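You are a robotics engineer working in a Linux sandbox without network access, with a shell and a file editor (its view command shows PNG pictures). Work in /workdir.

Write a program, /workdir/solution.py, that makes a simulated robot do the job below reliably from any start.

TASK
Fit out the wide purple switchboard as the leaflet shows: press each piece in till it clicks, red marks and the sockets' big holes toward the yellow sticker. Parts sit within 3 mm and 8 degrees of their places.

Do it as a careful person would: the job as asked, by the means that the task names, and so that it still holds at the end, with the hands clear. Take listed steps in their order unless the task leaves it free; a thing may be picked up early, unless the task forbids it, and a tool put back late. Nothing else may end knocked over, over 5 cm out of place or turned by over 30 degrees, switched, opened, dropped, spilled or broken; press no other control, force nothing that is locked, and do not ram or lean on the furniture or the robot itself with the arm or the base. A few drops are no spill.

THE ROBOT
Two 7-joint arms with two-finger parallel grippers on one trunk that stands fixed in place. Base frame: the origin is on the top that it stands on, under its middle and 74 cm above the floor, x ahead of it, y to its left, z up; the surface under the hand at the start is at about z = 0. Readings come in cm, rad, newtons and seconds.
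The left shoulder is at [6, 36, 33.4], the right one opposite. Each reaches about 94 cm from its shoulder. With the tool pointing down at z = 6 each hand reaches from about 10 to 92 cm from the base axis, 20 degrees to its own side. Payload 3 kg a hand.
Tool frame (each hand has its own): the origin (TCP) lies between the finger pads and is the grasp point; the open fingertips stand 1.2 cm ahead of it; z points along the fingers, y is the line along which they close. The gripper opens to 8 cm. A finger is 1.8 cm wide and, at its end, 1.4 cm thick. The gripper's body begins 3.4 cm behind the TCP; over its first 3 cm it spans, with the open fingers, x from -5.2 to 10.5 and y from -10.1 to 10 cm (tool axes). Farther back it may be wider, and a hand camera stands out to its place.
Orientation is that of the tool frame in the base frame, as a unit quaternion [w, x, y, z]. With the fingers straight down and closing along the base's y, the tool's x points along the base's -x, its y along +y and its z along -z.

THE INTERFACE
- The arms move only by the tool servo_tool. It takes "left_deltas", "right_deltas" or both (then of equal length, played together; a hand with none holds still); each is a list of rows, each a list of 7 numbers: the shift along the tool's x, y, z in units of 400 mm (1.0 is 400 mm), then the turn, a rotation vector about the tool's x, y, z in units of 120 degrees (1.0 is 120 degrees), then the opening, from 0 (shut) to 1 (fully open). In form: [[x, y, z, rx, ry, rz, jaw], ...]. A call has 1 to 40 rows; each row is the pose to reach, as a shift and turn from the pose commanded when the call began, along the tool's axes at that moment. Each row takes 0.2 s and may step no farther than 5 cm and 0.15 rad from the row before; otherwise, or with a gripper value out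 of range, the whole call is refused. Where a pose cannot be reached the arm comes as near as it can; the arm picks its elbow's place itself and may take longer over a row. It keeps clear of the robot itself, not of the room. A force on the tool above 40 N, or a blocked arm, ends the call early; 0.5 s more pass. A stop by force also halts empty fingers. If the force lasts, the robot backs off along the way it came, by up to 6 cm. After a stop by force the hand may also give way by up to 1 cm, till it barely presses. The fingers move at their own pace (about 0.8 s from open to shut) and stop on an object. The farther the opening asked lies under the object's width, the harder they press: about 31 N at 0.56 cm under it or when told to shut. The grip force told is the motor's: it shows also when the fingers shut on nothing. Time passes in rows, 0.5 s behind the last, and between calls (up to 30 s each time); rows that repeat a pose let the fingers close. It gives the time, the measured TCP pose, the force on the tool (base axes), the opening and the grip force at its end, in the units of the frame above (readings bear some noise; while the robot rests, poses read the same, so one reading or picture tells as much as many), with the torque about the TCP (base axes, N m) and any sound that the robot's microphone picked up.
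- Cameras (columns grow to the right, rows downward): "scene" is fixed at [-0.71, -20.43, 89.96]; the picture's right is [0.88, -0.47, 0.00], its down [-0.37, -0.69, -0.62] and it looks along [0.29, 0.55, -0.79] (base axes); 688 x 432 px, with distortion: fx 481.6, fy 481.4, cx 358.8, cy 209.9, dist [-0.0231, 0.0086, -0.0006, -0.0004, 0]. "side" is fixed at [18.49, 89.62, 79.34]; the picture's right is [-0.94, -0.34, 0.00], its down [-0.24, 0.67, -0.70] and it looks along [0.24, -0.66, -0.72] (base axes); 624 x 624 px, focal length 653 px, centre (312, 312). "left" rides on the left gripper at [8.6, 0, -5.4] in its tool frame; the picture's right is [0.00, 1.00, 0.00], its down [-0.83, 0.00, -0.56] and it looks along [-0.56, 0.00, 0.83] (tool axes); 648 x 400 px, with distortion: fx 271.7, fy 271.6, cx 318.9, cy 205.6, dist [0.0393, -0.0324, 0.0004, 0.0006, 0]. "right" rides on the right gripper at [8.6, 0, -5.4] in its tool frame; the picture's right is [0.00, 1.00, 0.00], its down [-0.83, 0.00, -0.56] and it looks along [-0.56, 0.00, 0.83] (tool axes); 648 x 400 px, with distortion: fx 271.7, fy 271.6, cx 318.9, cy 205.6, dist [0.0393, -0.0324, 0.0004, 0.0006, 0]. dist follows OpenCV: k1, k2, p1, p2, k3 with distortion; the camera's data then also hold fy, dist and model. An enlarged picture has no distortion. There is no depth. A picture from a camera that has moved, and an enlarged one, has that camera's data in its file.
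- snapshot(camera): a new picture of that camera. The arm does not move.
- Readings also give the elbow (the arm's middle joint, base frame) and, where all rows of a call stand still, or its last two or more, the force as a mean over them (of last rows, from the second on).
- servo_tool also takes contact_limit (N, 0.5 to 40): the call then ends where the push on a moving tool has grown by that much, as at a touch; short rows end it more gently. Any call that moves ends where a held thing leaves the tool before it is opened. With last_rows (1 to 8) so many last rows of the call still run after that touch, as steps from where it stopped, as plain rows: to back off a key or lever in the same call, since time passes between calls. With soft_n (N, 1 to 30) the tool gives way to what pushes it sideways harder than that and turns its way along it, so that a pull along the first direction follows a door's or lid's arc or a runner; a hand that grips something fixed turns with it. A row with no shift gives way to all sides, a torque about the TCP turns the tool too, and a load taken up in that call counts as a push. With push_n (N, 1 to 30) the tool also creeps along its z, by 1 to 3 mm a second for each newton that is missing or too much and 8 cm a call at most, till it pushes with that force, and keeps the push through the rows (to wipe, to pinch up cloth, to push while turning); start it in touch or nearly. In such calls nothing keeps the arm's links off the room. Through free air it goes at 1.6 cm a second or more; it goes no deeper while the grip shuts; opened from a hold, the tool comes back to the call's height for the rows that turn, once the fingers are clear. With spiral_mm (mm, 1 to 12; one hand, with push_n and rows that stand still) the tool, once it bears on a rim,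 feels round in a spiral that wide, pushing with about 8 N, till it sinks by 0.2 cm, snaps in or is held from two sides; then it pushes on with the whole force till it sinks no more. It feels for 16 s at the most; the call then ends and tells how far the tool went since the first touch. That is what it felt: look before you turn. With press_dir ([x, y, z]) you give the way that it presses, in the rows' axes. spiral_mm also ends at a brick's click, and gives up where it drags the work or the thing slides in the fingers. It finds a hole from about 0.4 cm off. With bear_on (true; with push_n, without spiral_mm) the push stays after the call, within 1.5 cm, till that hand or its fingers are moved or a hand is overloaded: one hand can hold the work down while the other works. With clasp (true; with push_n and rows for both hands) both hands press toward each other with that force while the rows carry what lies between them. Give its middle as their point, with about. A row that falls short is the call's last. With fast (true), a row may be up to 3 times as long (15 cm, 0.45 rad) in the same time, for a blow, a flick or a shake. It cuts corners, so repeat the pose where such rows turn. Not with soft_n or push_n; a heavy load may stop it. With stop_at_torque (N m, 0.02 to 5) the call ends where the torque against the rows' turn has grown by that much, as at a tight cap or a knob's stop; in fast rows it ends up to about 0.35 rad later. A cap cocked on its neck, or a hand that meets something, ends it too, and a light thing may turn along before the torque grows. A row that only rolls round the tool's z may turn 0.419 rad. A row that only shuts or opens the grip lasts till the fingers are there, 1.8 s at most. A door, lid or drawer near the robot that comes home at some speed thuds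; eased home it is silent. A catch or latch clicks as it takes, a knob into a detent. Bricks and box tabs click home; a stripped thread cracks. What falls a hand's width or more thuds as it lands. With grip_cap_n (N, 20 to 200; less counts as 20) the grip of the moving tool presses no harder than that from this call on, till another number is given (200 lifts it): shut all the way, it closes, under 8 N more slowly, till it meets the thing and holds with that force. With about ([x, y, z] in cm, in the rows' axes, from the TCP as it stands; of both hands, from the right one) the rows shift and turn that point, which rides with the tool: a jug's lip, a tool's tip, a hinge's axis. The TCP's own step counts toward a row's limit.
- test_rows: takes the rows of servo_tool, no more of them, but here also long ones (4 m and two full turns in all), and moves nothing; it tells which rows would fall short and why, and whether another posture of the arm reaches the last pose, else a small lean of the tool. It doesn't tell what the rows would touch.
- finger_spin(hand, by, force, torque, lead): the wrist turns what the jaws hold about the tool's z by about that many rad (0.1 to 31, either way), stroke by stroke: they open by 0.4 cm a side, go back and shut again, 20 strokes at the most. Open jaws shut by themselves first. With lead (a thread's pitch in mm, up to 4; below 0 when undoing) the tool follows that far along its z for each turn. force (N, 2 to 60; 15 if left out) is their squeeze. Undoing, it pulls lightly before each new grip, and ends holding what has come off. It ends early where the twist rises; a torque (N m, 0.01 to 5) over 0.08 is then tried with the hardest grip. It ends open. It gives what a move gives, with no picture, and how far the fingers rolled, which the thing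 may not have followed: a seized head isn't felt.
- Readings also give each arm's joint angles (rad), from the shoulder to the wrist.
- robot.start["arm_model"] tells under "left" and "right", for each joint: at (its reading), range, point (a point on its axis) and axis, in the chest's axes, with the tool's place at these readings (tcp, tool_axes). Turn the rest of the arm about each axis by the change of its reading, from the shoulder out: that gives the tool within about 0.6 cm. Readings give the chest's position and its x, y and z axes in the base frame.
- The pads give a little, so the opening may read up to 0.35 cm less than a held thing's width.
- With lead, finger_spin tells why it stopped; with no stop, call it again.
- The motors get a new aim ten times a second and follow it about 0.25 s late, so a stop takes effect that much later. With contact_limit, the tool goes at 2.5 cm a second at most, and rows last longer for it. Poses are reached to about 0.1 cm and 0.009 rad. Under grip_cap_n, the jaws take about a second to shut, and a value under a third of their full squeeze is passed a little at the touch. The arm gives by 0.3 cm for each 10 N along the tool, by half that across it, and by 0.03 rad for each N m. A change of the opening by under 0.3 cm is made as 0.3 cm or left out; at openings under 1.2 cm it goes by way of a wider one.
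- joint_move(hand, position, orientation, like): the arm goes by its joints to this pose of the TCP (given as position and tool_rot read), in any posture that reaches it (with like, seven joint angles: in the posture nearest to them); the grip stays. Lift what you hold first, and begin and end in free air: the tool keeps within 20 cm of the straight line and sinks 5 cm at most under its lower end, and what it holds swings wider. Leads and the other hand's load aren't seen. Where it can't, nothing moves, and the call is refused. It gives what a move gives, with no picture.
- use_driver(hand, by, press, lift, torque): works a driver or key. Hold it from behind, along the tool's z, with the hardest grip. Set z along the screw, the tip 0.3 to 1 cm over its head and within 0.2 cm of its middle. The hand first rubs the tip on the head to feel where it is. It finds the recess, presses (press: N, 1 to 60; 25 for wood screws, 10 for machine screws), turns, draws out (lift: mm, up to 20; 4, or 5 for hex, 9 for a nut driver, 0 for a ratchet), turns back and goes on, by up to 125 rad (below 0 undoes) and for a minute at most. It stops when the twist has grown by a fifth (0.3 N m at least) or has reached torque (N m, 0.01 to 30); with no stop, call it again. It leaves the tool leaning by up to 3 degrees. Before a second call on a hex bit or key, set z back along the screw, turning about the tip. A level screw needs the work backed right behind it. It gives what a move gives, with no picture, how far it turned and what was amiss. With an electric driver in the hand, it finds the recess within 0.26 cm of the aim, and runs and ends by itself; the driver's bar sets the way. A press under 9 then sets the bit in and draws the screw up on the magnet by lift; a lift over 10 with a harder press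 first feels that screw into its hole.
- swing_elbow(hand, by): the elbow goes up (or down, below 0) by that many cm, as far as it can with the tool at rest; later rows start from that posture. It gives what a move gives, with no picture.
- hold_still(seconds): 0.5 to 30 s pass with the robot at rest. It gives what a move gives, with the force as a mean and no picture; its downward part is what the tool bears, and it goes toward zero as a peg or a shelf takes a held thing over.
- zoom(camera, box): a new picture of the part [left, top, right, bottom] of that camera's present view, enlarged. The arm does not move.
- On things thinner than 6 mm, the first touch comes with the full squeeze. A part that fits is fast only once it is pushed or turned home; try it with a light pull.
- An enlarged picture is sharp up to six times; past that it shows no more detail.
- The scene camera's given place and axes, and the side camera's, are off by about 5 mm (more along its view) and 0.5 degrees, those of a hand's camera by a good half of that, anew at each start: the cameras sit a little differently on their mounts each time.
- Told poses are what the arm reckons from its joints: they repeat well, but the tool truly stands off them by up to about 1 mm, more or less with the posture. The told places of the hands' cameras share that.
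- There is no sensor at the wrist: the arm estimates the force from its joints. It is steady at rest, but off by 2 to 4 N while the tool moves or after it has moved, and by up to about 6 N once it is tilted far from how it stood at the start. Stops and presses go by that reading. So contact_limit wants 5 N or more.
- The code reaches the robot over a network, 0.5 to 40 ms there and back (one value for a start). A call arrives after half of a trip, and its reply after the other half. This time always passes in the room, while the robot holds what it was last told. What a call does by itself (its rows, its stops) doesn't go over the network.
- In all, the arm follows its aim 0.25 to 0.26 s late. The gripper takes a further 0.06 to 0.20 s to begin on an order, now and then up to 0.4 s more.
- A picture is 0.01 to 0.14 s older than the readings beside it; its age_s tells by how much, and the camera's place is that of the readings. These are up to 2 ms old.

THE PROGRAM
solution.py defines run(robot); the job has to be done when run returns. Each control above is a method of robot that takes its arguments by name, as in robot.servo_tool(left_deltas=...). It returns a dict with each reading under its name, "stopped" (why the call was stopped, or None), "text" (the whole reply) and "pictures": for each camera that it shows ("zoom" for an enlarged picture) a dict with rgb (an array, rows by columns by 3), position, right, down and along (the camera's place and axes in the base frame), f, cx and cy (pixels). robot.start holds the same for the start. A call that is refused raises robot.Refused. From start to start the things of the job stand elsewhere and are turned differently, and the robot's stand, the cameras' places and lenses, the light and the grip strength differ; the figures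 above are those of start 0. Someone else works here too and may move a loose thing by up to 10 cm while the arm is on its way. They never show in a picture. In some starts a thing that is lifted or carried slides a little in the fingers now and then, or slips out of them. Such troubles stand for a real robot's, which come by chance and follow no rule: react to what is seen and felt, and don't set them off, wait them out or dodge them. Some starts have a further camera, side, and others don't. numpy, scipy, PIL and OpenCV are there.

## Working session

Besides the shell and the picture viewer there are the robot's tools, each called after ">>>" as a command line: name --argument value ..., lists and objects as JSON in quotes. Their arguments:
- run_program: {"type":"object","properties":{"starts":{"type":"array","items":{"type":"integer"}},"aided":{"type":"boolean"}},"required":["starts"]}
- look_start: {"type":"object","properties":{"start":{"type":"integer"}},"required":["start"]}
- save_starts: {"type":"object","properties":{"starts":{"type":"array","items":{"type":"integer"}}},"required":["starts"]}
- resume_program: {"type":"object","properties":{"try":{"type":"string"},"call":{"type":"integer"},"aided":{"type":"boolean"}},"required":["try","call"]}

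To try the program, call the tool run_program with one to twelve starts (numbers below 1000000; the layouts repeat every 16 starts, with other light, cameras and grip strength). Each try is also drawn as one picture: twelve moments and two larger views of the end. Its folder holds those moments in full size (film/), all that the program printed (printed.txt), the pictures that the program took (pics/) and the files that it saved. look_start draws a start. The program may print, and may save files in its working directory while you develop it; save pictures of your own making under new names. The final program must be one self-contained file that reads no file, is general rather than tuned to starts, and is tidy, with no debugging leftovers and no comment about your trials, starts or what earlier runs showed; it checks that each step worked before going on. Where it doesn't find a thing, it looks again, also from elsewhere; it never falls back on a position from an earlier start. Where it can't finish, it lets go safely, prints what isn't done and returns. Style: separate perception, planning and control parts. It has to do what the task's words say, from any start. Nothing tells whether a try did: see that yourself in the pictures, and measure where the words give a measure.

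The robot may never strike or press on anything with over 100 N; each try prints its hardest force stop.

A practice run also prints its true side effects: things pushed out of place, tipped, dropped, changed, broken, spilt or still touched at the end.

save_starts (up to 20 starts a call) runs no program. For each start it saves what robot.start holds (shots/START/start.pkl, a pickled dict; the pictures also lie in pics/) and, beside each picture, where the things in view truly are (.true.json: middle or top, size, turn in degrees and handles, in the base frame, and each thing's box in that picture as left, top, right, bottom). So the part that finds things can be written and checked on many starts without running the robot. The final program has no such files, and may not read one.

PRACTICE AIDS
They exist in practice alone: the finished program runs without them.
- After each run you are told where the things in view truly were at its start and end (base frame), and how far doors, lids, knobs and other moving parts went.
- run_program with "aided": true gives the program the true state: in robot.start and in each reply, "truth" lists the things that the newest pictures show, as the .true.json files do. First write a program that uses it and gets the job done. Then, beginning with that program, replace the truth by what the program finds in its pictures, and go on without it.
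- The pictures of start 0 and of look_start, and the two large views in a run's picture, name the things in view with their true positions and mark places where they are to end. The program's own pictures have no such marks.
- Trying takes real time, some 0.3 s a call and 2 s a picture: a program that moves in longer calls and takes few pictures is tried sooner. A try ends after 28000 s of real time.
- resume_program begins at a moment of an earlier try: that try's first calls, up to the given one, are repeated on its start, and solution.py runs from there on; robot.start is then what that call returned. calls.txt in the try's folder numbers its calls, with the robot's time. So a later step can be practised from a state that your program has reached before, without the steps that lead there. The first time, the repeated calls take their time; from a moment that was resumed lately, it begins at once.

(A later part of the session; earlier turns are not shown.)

>>> run_program --starts '[24,25,26,27,28,29,30,31]'

```text
start 24: the program ran to its end; ended at 18 s after 19 calls; force stops 0; side effects: none; picture: runs/013_start24/film.png
truly, at the start (base frame, cm): wide purple switchboard middle [35.4, 13.0, 2.5], turned -90.0 degrees; clip-in switch middle [29.1, 34.3, 1.1], turned -6.0 degrees; clip-in switch middle [21.2, 39.1, 1.1], turned -166.0 degrees; clip-in switch middle [56.7, 41.6, 1.1], turned -43.0 degrees; clip-in switch middle [13.1, 15.7, 1.1], turned -172.0 degrees; clip-in switch middle [24.3, 30.9, 1.1], turned -179.0 degrees; clip-in blank middle [41.5, 32.5, 0.9], turned -84.0 degrees; neon indicator middle [45.3, -5.5, 1.1], turned 120.0 degrees; clip-in socket middle [39.2, -16.7, 0.8], turned -1.0 degrees; clip-in socket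 middle [18.1, -1.0, 0.8], turned 159.0 degrees; fan regulator middle [54.8, -14.2, 2.0], turned -149.0 degrees; fuse holder middle [32.7, -7.2, 0.9], turned 77.0 degrees; regulator knob middle [23.7, 20.7, 0.9], turned -46.0 degrees; blue fuse middle [31.6, -17.6, 1.4], turned 31.0 degrees; switchboard leaflet middle [61.9, 14.5, 13.3], turned -90.0 degrees; long side middle [50.0, 56.0, 2.0], turned -2.0 degrees
truly, at the end (base frame, cm): wide purple switchboard middle [35.4, 13.0, 2.5], turned -90.0 degrees; clip-in switch middle [29.1, 34.3, 1.1], turned -6.0 degrees; clip-in switch middle [21.2, 39.1, 1.1], turned -166.0 degrees; clip-in switch middle [56.7, 41.6, 1.1], turned -43.0 degrees; clip-in switch middle [13.1, 15.7, 1.1], turned -172.0 degrees; clip-in switch middle [24.3, 30.9, 1.1], turned -179.0 degrees; clip-in blank middle [41.5, 32.5, 0.9], turned -84.0 degrees; neon indicator middle [45.3, -5.5, 1.1], turned 120.0 degrees; clip-in socket middle [39.2, -16.7, 0.8], turned -1.0 degrees; clip-in socket middle [18.1, -1.0, 0.8], turned 159.0 degrees; fan regulator middle [54.8, -14.2, 2.0], turned -149.0 degrees; fuse holder middle [32.7, -7.2, 0.9], turned 77.0 degrees; regulator knob middle [23.7, 20.7, 0.9], turned -46.0 degrees; blue fuse middle [31.6, -17.6, 1.4], turned 31.0 degrees; switchboard leaflet middle [61.9, 14.5, 13.3], turned -90.0 degrees
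mount left [-0.019  0.044 -0.435] [ 0.003 -0.037 -0.13 ] 0.717076301574707
mount right [-0.232 -0.186  0.38 ] [-0.01   0.078  0.292] 0.617642879486084

start 25: the program ran to its end; ended at 17 s after 19 calls; force stops 0; side effects: none; picture: runs/013_start25/film.png
truly, at the start (base frame, cm): wide purple switchboard middle [40.8, 10.9, 2.5], turned -88.0 degrees; clip-in switch middle [17.6, 26.3, 1.1], turned 170.0 degrees; clip-in switch middle [25.2, -1.2, 1.1], turned 5.0 degrees; clip-in switch middle [49.4, 32.2, 1.1], turned 2.0 degrees; clip-in switch middle [28.2, 29.4, 1.1], turned 78.0 degrees; clip-in switch middle [23.1, 16.0, 1.1], turned 164.0 degrees; clip-in blank middle [28.3, 36.5, 0.9], turned -77.0 degrees; neon indicator middle [6.7, -7.4, 1.1], turned 33.0 degrees; clip-in socket middle [28.2, -19.3, 0.8], turned -169.0 degrees; clip-in socket middle [38.0, -8.3, 0.8], turned -90.0 degrees; fan regulator middle [45.7, -10.7, 2.0], turned -99.0 degrees; fuse holder middle [17.8, 3.9, 0.9], turned -22.0 degrees; regulator knob middle [37.2, -22.5, 0.9], turned 89.0 degrees; blue fuse middle [24.2, -8.9, 1.4], turned -55.0 degrees; switchboard leaflet middle [61.2, 6.1, 13.3], turned -90.0 degrees; long side middle [50.0, 51.0, 2.0], turned -2.0 degrees
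truly, at the end (base frame, cm): wide purple switchboard middle [40.8, 10.9, 2.5], turned -88.0 degrees; clip-in switch middle [17.6, 26.3, 1.1], turned 170.0 degrees; clip-in switch middle [25.2, -1.2, 1.1], turned 5.0 degrees; clip-in switch middle [49.4, 32.2, 1.1], turned 2.0 degrees; clip-in switch middle [28.2, 29.4, 1.1], turned 78.0 degrees; clip-in switch middle [23.1, 16.0, 1.1], turned 164.0 degrees; clip-in blank middle [28.3, 36.5, 0.9], turned -77.0 degrees; neon indicator middle [6.7, -7.4, 1.1], turned 33.0 degrees; clip-in socket middle [28.2, -19.3, 0.8], turned -169.0 degrees; clip-in socket middle [38.0, -8.3, 0.8], turned -90.0 degrees; fan regulator middle [45.7, -10.7, 2.0], turned -99.0 degrees; fuse holder middle [17.8, 3.9, 0.9], turned -22.0 degrees; regulator knob middle [37.2, -22.5, 0.9], turned 89.0 degrees; blue fuse middle [24.2, -8.9, 1.4], turned -55.0 degrees; switchboard leaflet middle [61.2, 6.1, 13.3], turned -90.0 degrees
mount left [-0.061  0.15   0.021] [ 0.009 -0.004 -0.028] 0.7307436466217041
mount right [ 0.145 -0.095 -0.223] [-0.003  0.091  0.232] 0.6212835311889648

start 26: the program ran to its end; ended at 17 s after 19 calls; force stops 0; side effects: none; picture: runs/013_start26/film.png
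truly, at the start (base frame, cm): wide purple switchboard middle [36.5, 24.5, 2.5], turned -90.0 degrees; clip-in switch middle [17.3, 47.7, 1.1], turned -108.0 degrees; clip-in switch middle [32.2, 45.6, 1.1], turned 110.0 degrees; clip-in switch middle [39.8, 44.5, 1.1], turned -6.0 degrees; clip-in switch middle [19.6, 29.2, 1.1], turned 52.0 degrees; clip-in switch middle [38.3, 52.1, 1.1], turned -92.0 degrees; clip-in blank middle [47.7, 50.6, 0.9], turned -30.0 degrees; neon indicator middle [15.5, -10.5, 1.1], turned 16.0 degrees; clip-in socket middle [29.1, -7.3, 0.8], turned 172.0 degrees; clip-in socket middle [29.2, 4.6, 0.8], turned 39.0 degrees; fan regulator middle [46.1, 4.1, 2.0], turned 43.0 degrees; fuse holder middle [15.7, 7.4, 0.9], turned 47.0 degrees; regulator knob middle [37.3, 2.2, 0.9], turned -6.0 degrees; blue fuse middle [19.0, -1.2, 1.4], turned -109.0 degrees; switchboard leaflet middle [61.9, 24.5, 13.3], turned -90.0 degrees; yellow lamp dome middle [44.0, -15.0, 2.9], turned -90.0 degrees
truly, at the end (base frame, cm): wide purple switchboard middle [36.5, 24.5, 2.5], turned -90.0 degrees; clip-in switch middle [17.3, 47.7, 1.1], turned -108.0 degrees; clip-in switch middle [32.2, 45.6, 1.1], turned 110.0 degrees; clip-in switch middle [39.8, 44.5, 1.1], turned -6.0 degrees; clip-in switch middle [19.6, 29.2, 1.1], turned 52.0 degrees; clip-in switch middle [38.3, 52.1, 1.1], turned -92.0 degrees; clip-in blank middle [47.7, 50.6, 0.9], turned -30.0 degrees; neon indicator middle [15.5, -10.5, 1.1], turned 16.0 degrees; clip-in socket middle [29.1, -7.3, 0.8], turned 172.0 degrees; clip-in socket middle [29.2, 4.6, 0.8], turned 39.0 degrees; fan regulator middle [46.1, 4.1, 2.0], turned 43.0 degrees; fuse holder middle [15.7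, 7.4, 0.9], turned 47.0 degrees; regulator knob middle [37.3, 2.2, 0.9], turned -6.0 degrees; blue fuse middle [19.0, -1.2, 1.4], turned -109.0 degrees; switchboard leaflet middle [61.9, 24.5, 13.3], turned -90.0 degrees; red lamp dome middle [35.5, -15.0, 2.9], turned -90.0 degrees
mount left [-0.206  0.073  0.451] [0.009 0.112 0.143] 0.6156680583953857
mount right [ 0.189  0.118 -0.176] [-0.019  0.089  0.145] 0.6134829521179199

start 27: the program ran to its end; ended at 17 s after 19 calls; force stops 0; side effects: none; picture: runs/013_start27/film.png
truly, at the start (base frame, cm): wide purple switchboard middle [37.8, 7.7, 2.5], turned -95.0 degrees; clip-in switch middle [25.0, 1.8, 1.1], turned -164.0 degrees; clip-in switch middle [23.3, 33.3, 1.1], turned -173.0 degrees; clip-in switch middle [22.9, 12.1, 1.1], turned 124.0 degrees; clip-in switch middle [21.7, 21.7, 1.1], turned 167.0 degrees; clip-in switch middle [41.5, 30.2, 1.1], turned -147.0 degrees; clip-in blank middle [43.9, 40.6, 0.9], turned 120.0 degrees; neon indicator middle [9.5, 4.7, 1.1], turned -171.0 degrees; clip-in socket middle [26.0, -13.7, 0.8], turned 52.0 degrees; clip-in socket middle [14.3, -15.2, 0.8], turned 29.0 degrees; fan regulator middle [43.6, -12.0, 2.0], turned 72.0 degrees; fuse holder middle [41.8, -22.7, 0.9], turned 79.0 degrees; regulator knob middle [35.9, -14.6, 0.9], turned 66.0 degrees; blue fuse middle [11.8, 21.7, 1.4], turned -76.0 degrees; switchboard leaflet middle [61.4, 11.5, 13.3], turned -92.0 degrees; long side middle [50.0, 51.0, 2.0], turned -2.0 degrees
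truly, at the end (base frame, cm): wide purple switchboard middle [37.8, 7.7, 2.5], turned -95.0 degrees; clip-in switch middle [25.0, 1.8, 1.1], turned -164.0 degrees; clip-in switch middle [23.3, 33.3, 1.1], turned -173.0 degrees; clip-in switch middle [22.9, 12.1, 1.1], turned 124.0 degrees; clip-in switch middle [21.7, 21.7, 1.1], turned 167.0 degrees; clip-in switch middle [41.5, 30.2, 1.1], turned -147.0 degrees; clip-in blank middle [43.9, 40.6, 0.9], turned 120.0 degrees; neon indicator middle [9.5, 4.7, 1.1], turned -171.0 degrees; clip-in socket middle [26.0, -13.7, 0.8], turned 52.0 degrees; clip-in socket middle [14.3, -15.2, 0.8], turned 29.0 degrees; fan regulator middle [43.6, -12.0, 2.0], turned 72.0 degrees; fuse holder middle [41.8, -22.7, 0.9], turned 79.0 degrees; regulator knob middle [35.9, -14.6, 0.9], turned 66.0 degrees; blue fuse middle [11.8, 21.7, 1.4], turned -76.0 degrees; switchboard leaflet middle [61.4, 11.5, 13.3], turned -92.0 degrees
mount left [-0.438 -0.208 -0.031] [-0.004  0.017 -0.049] 0.6062328815460205
mount right [-0.187 -0.204 -0.636] [-0.022  0.116  0.222] 0.5786349773406982

start 28: the program ran to its end; ended at 18 s after 19 calls; force stops 0; side effects: none; picture: runs/013_start28/film.png
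truly, at the start (base frame, cm): wide purple switchboard middle [31.3, 11.6, 2.5], turned -94.0 degrees; clip-in switch middle [14.7, 6.2, 1.1], turned 67.0 degrees; clip-in switch middle [16.9, 23.8, 1.1], turned 122.0 degrees; clip-in switch middle [40.5, 33.3, 1.1], turned 8.0 degrees; clip-in switch middle [57.8, 36.6, 1.1], turned -52.0 degrees; clip-in switch middle [24.2, 35.6, 1.1], turned 59.0 degrees; clip-in blank middle [33.6, 33.4, 0.9], turned 156.0 degrees; neon indicator middle [16.7, -16.2, 1.1], turned -109.0 degrees; clip-in socket middle [2.6, -11.4, 0.8], turned 167.0 degrees; clip-in socket middle [12.5, 14.8, 0.8], turned 30.0 degrees; fan regulator middle [32.2, -11.0, 2.0], turned -22.0 degrees; fuse holder middle [31.0, -19.7, 0.9], turned 23.0 degrees; regulator knob middle [24.2, -14.8, 0.9], turned 28.0 degrees; blue fuse middle [7.9, 22.9, 1.4], turned 101.0 degrees; switchboard leaflet middle [56.9, 9.5, 13.3], turned -90.0 degrees; long side middle [45.0, 51.0, 2.0], turned -2.0 degrees
truly, at the end (base frame, cm): wide purple switchboard middle [31.3, 11.6, 2.5], turned -94.0 degrees; clip-in switch middle [14.7, 6.2, 1.1], turned 67.0 degrees; clip-in switch middle [16.9, 23.8, 1.1], turned 122.0 degrees; clip-in switch middle [40.5, 33.3, 1.1], turned 8.0 degrees; clip-in switch middle [57.8, 36.6, 1.1], turned -52.0 degrees; clip-in switch middle [24.2, 35.6, 1.1], turned 59.0 degrees; clip-in blank middle [33.6, 33.4, 0.9], turned 156.0 degrees; neon indicator middle [16.7, -16.2, 1.1], turned -109.0 degrees; clip-in socket middle [2.6, -11.4, 0.8], turned 167.0 degrees; clip-in socket middle [12.5, 14.8, 0.8], turned 30.0 degrees; fan regulator middle [32.2, -11.0, 2.0], turned -22.0 degrees; fuse holder middle [31.0, -19.7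, 0.9], turned 23.0 degrees; regulator knob middle [24.2, -14.8, 0.9], turned 28.0 degrees; blue fuse middle [7.9, 22.9, 1.4], turned 101.0 degrees; switchboard leaflet middle [56.9, 9.5, 13.3], turned -90.0 degrees
mount left [-0.351  0.037 -0.17 ] [ 0.062 -0.035  0.011] 0.7527203559875488
mount right [-0.441 -0.298  0.076] [ 0.009 -0.108 -0.26 ] 0.5728464126586914

start 29: the program ran to its end; ended at 17 s after 19 calls; force stops 0; side effects: none; picture: runs/013_start29/film.png
truly, at the start (base frame, cm): wide purple switchboard middle [30.4, 10.4, 2.5], turned -88.0 degrees; clip-in switch middle [30.6, 32.3, 1.1], turned -70.0 degrees; clip-in switch middle [14.3, 8.5, 1.1], turned -105.0 degrees; clip-in switch middle [12.6, 15.8, 1.1], turned 0.0 degrees; clip-in switch middle [39.7, 33.3, 1.1], turned -30.0 degrees; clip-in switch middle [19.8, 38.0, 1.1], turned 49.0 degrees; clip-in blank middle [12.2, 24.9, 0.9], turned -20.0 degrees; neon indicator middle [39.3, -21.1, 1.1], turned 166.0 degrees; clip-in socket middle [14.7, -23.5, 0.8], turned 138.0 degrees; clip-in socket middle [11.6, -0.6, 0.8], turned 120.0 degrees; fan regulator middle [50.3, -13.8, 2.0], turned 7.0 degrees; fuse holder middle [4.7, -13.2, 0.9], turned 60.0 degrees; regulator knob middle [26.5, -13.7, 0.9], turned -115.0 degrees; blue fuse middle [19.4, -11.4, 1.4], turned -144.0 degrees; switchboard leaflet middle [54.9, 14.6, 13.3], turned -86.0 degrees; long side middle [45.0, 51.0, 2.0], turned -2.0 degrees
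truly, at the end (base frame, cm): wide purple switchboard middle [30.4, 10.4, 2.5], turned -88.0 degrees; clip-in switch middle [30.6, 32.3, 1.1], turned -70.0 degrees; clip-in switch middle [14.3, 8.5, 1.1], turned -105.0 degrees; clip-in switch middle [12.6, 15.8, 1.1], turned 0.0 degrees; clip-in switch middle [39.7, 33.3, 1.1], turned -30.0 degrees; clip-in switch middle [19.8, 38.0, 1.1], turned 49.0 degrees; clip-in blank middle [12.2, 24.9, 0.9], turned -20.0 degrees; neon indicator middle [39.3, -21.1, 1.1], turned 166.0 degrees; clip-in socket middle [14.7, -23.5, 0.8], turned 138.0 degrees; clip-in socket middle [11.6, -0.6, 0.8], turned 120.0 degrees; fan regulator middle [50.3, -13.8, 2.0], turned 7.0 degrees; fuse holder middle [4.7, -13.2, 0.9], turned 60.0 degrees; regulator knob middle [26.5, -13.7, 0.9], turned -115.0 degrees; blue fuse middle [19.4, -11.4, 1.4], turned -144.0 degrees; switchboard leaflet middle [54.9, 14.6, 13.3], turned -86.0 degrees
mount left [-0.133  0.307 -0.472] [0.05  0.017 0.181] 0.5367062091827393
mount right [-0.078 -0.059 -0.128] [-0.004  0.14   0.32 ] 0.5505204200744629

start 30: the program ran to its end; ended at 17 s after 19 calls; force stops 0; side effects: none; picture: runs/013_start30/film.png
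truly, at the start (base frame, cm): wide purple switchboard middle [31.5, 9.5, 2.5], turned -90.0 degrees; clip-in switch middle [31.3, 34.1, 1.1], turned -178.0 degrees; clip-in switch middle [57.1, 38.0, 1.1], turned -105.0 degrees; clip-in switch middle [39.4, 29.4, 1.1], turned -107.0 degrees; clip-in switch middle [17.9, 27.9, 1.1], turned 46.0 degrees; clip-in switch middle [24.1, 36.7, 1.1], turned 72.0 degrees; clip-in blank middle [43.0, 22.7, 0.9], turned -177.0 degrees; neon indicator middle [41.9, -21.8, 1.1], turned 72.0 degrees; clip-in socket middle [17.2, -12.4, 0.8], turned -69.0 degrees; clip-in socket middle [34.1, -10.5, 0.8], turned 75.0 degrees; fan regulator middle [27.9, -19.8, 2.0], turned 144.0 degrees; fuse holder middle [41.7, -10.9, 0.9], turned -176.0 degrees; regulator knob middle [24.2, -12.1, 0.9], turned 15.0 degrees; blue fuse middle [14.7, -0.4, 1.4], turned -20.0 degrees; long side middle [45.0, 51.0, 2.0], turned -2.0 degrees; switchboard leaflet middle [56.9, 9.5, 13.3], turned -90.0 degrees
truly, at the end (base frame, cm): wide purple switchboard middle [31.5, 9.5, 2.5], turned -90.0 degrees; clip-in switch middle [31.3, 34.1, 1.1], turned -178.0 degrees; clip-in switch middle [57.1, 38.0, 1.1], turned -105.0 degrees; clip-in switch middle [39.4, 29.4, 1.1], turned -107.0 degrees; clip-in switch middle [17.9, 27.9, 1.1], turned 46.0 degrees; clip-in switch middle [24.1, 36.7, 1.1], turned 72.0 degrees; clip-in blank middle [43.0, 22.7, 0.9], turned -177.0 degrees; neon indicator middle [41.9, -21.8, 1.1], turned 72.0 degrees; clip-in socket middle [17.2, -12.4, 0.8], turned -69.0 degrees; clip-in socket middle [34.1, -10.5, 0.8], turned 75.0 degrees; fan regulator middle [27.9, -19.8, 2.0], turned 144.0 degrees; fuse holder middle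 [41.7, -10.9, 0.9], turned -176.0 degrees; regulator knob middle [24.2, -12.1, 0.9], turned 15.0 degrees; blue fuse middle [14.7, -0.4, 1.4], turned -20.0 degrees; switchboard leaflet middle [56.9, 9.5, 13.3], turned -90.0 degrees
mount left [-0.063  0.123 -0.273] [-0.053  0.091  0.171] 0.5795185565948486
mount right [ 0.175 -0.028 -0.325] [-0.03  -0.034 -0.227] 0.7510485649108887

start 31: the program ran to its end; ended at 17 s after 19 calls; force stops 0; side effects: none; picture: runs/013_start31/film.png
truly, at the start (base frame, cm): wide purple switchboard middle [36.5, 14.5, 2.5], turned -90.0 degrees; clip-in switch middle [13.7, 22.7, 1.1], turned 64.0 degrees; clip-in switch middle [31.8, 38.3, 1.1], turned -63.0 degrees; clip-in switch middle [53.9, 41.0, 1.1], turned -169.0 degrees; clip-in switch middle [47.7, 7.8, 1.1], turned -175.0 degrees; clip-in switch middle [23.8, 38.4, 1.1], turned -86.0 degrees; clip-in blank middle [43.2, 39.4, 0.9], turned -64.0 degrees; neon indicator middle [12.9, -11.0, 1.1], turned -153.0 degrees; clip-in socket middle [17.4, -0.4, 0.8], turned -101.0 degrees; clip-in socket middle [35.9, -6.1, 0.8], turned 130.0 degrees; fan regulator middle [45.6, -6.2, 2.0], turned -97.0 degrees; fuse holder middle [42.6, -19.0, 0.9], turned 106.0 degrees; regulator knob middle [20.2, -8.7, 0.9], turned -119.0 degrees; blue fuse middle [24.4, 10.5, 1.4], turned 69.0 degrees; switchboard leaflet middle [61.2, 14.9, 13.3], turned -91.0 degrees; long side middle [50.0, 56.0, 2.0], turned -2.0 degrees
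truly, at the end (base frame, cm): wide purple switchboard middle [36.5, 14.5, 2.5], turned -90.0 degrees; clip-in switch middle [13.7, 22.7, 1.1], turned 64.0 degrees; clip-in switch middle [31.8, 38.3, 1.1], turned -63.0 degrees; clip-in switch middle [53.9, 41.0, 1.1], turned -169.0 degrees; clip-in switch middle [47.7, 7.8, 1.1], turned -175.0 degrees; clip-in switch middle [23.8, 38.4, 1.1], turned -86.0 degrees; clip-in blank middle [43.2, 39.4, 0.9], turned -64.0 degrees; neon indicator middle [12.9, -11.0, 1.1], turned -153.0 degrees; clip-in socket middle [17.4, -0.4, 0.8], turned -101.0 degrees; clip-in socket middle [35.9, -6.1, 0.8], turned 130.0 degrees; fan regulator middle [45.6, -6.2, 2.0], turned -97.0 degrees; fuse holder middle [42.6, -19.0, 0.9], turned 106.0 degrees; regulator knob middle [20.2, -8.7, 0.9], turned -119.0 degrees; blue fuse middle [24.4, 10.5, 1.4], turned 69.0 degrees; switchboard leaflet middle [61.2, 14.9, 13.3], turned -91.0 degrees; red lamp dome middle [35.5, -25.0, 2.9], turned -90.0 degrees
mount left [ 0.013 -0.145  0.029] [0.004 0.067 0.032] 0.6774578094482422
mount right [ 0.225  0.066 -0.055] [0.006 0.058 0.128] 0.5602006912231445
```

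```bash
cd /workdir; python3 - <<'E'
import cv2,glob,numpy as np
fs=sorted(glob.glob('runs/01[23]_start*/above.png'))
ims=[cv2.resize(cv2.rotate(cv2.imread(f),cv2.ROTATE_180)[40:380,100:548],(400,303)) for f in fs]
cv2.imwrite('/tmp/m.png',np.vstack([np.hstack(ims[i:i+4]) for i in range(0,16,4)]))
E
```

```text
(no output)
```

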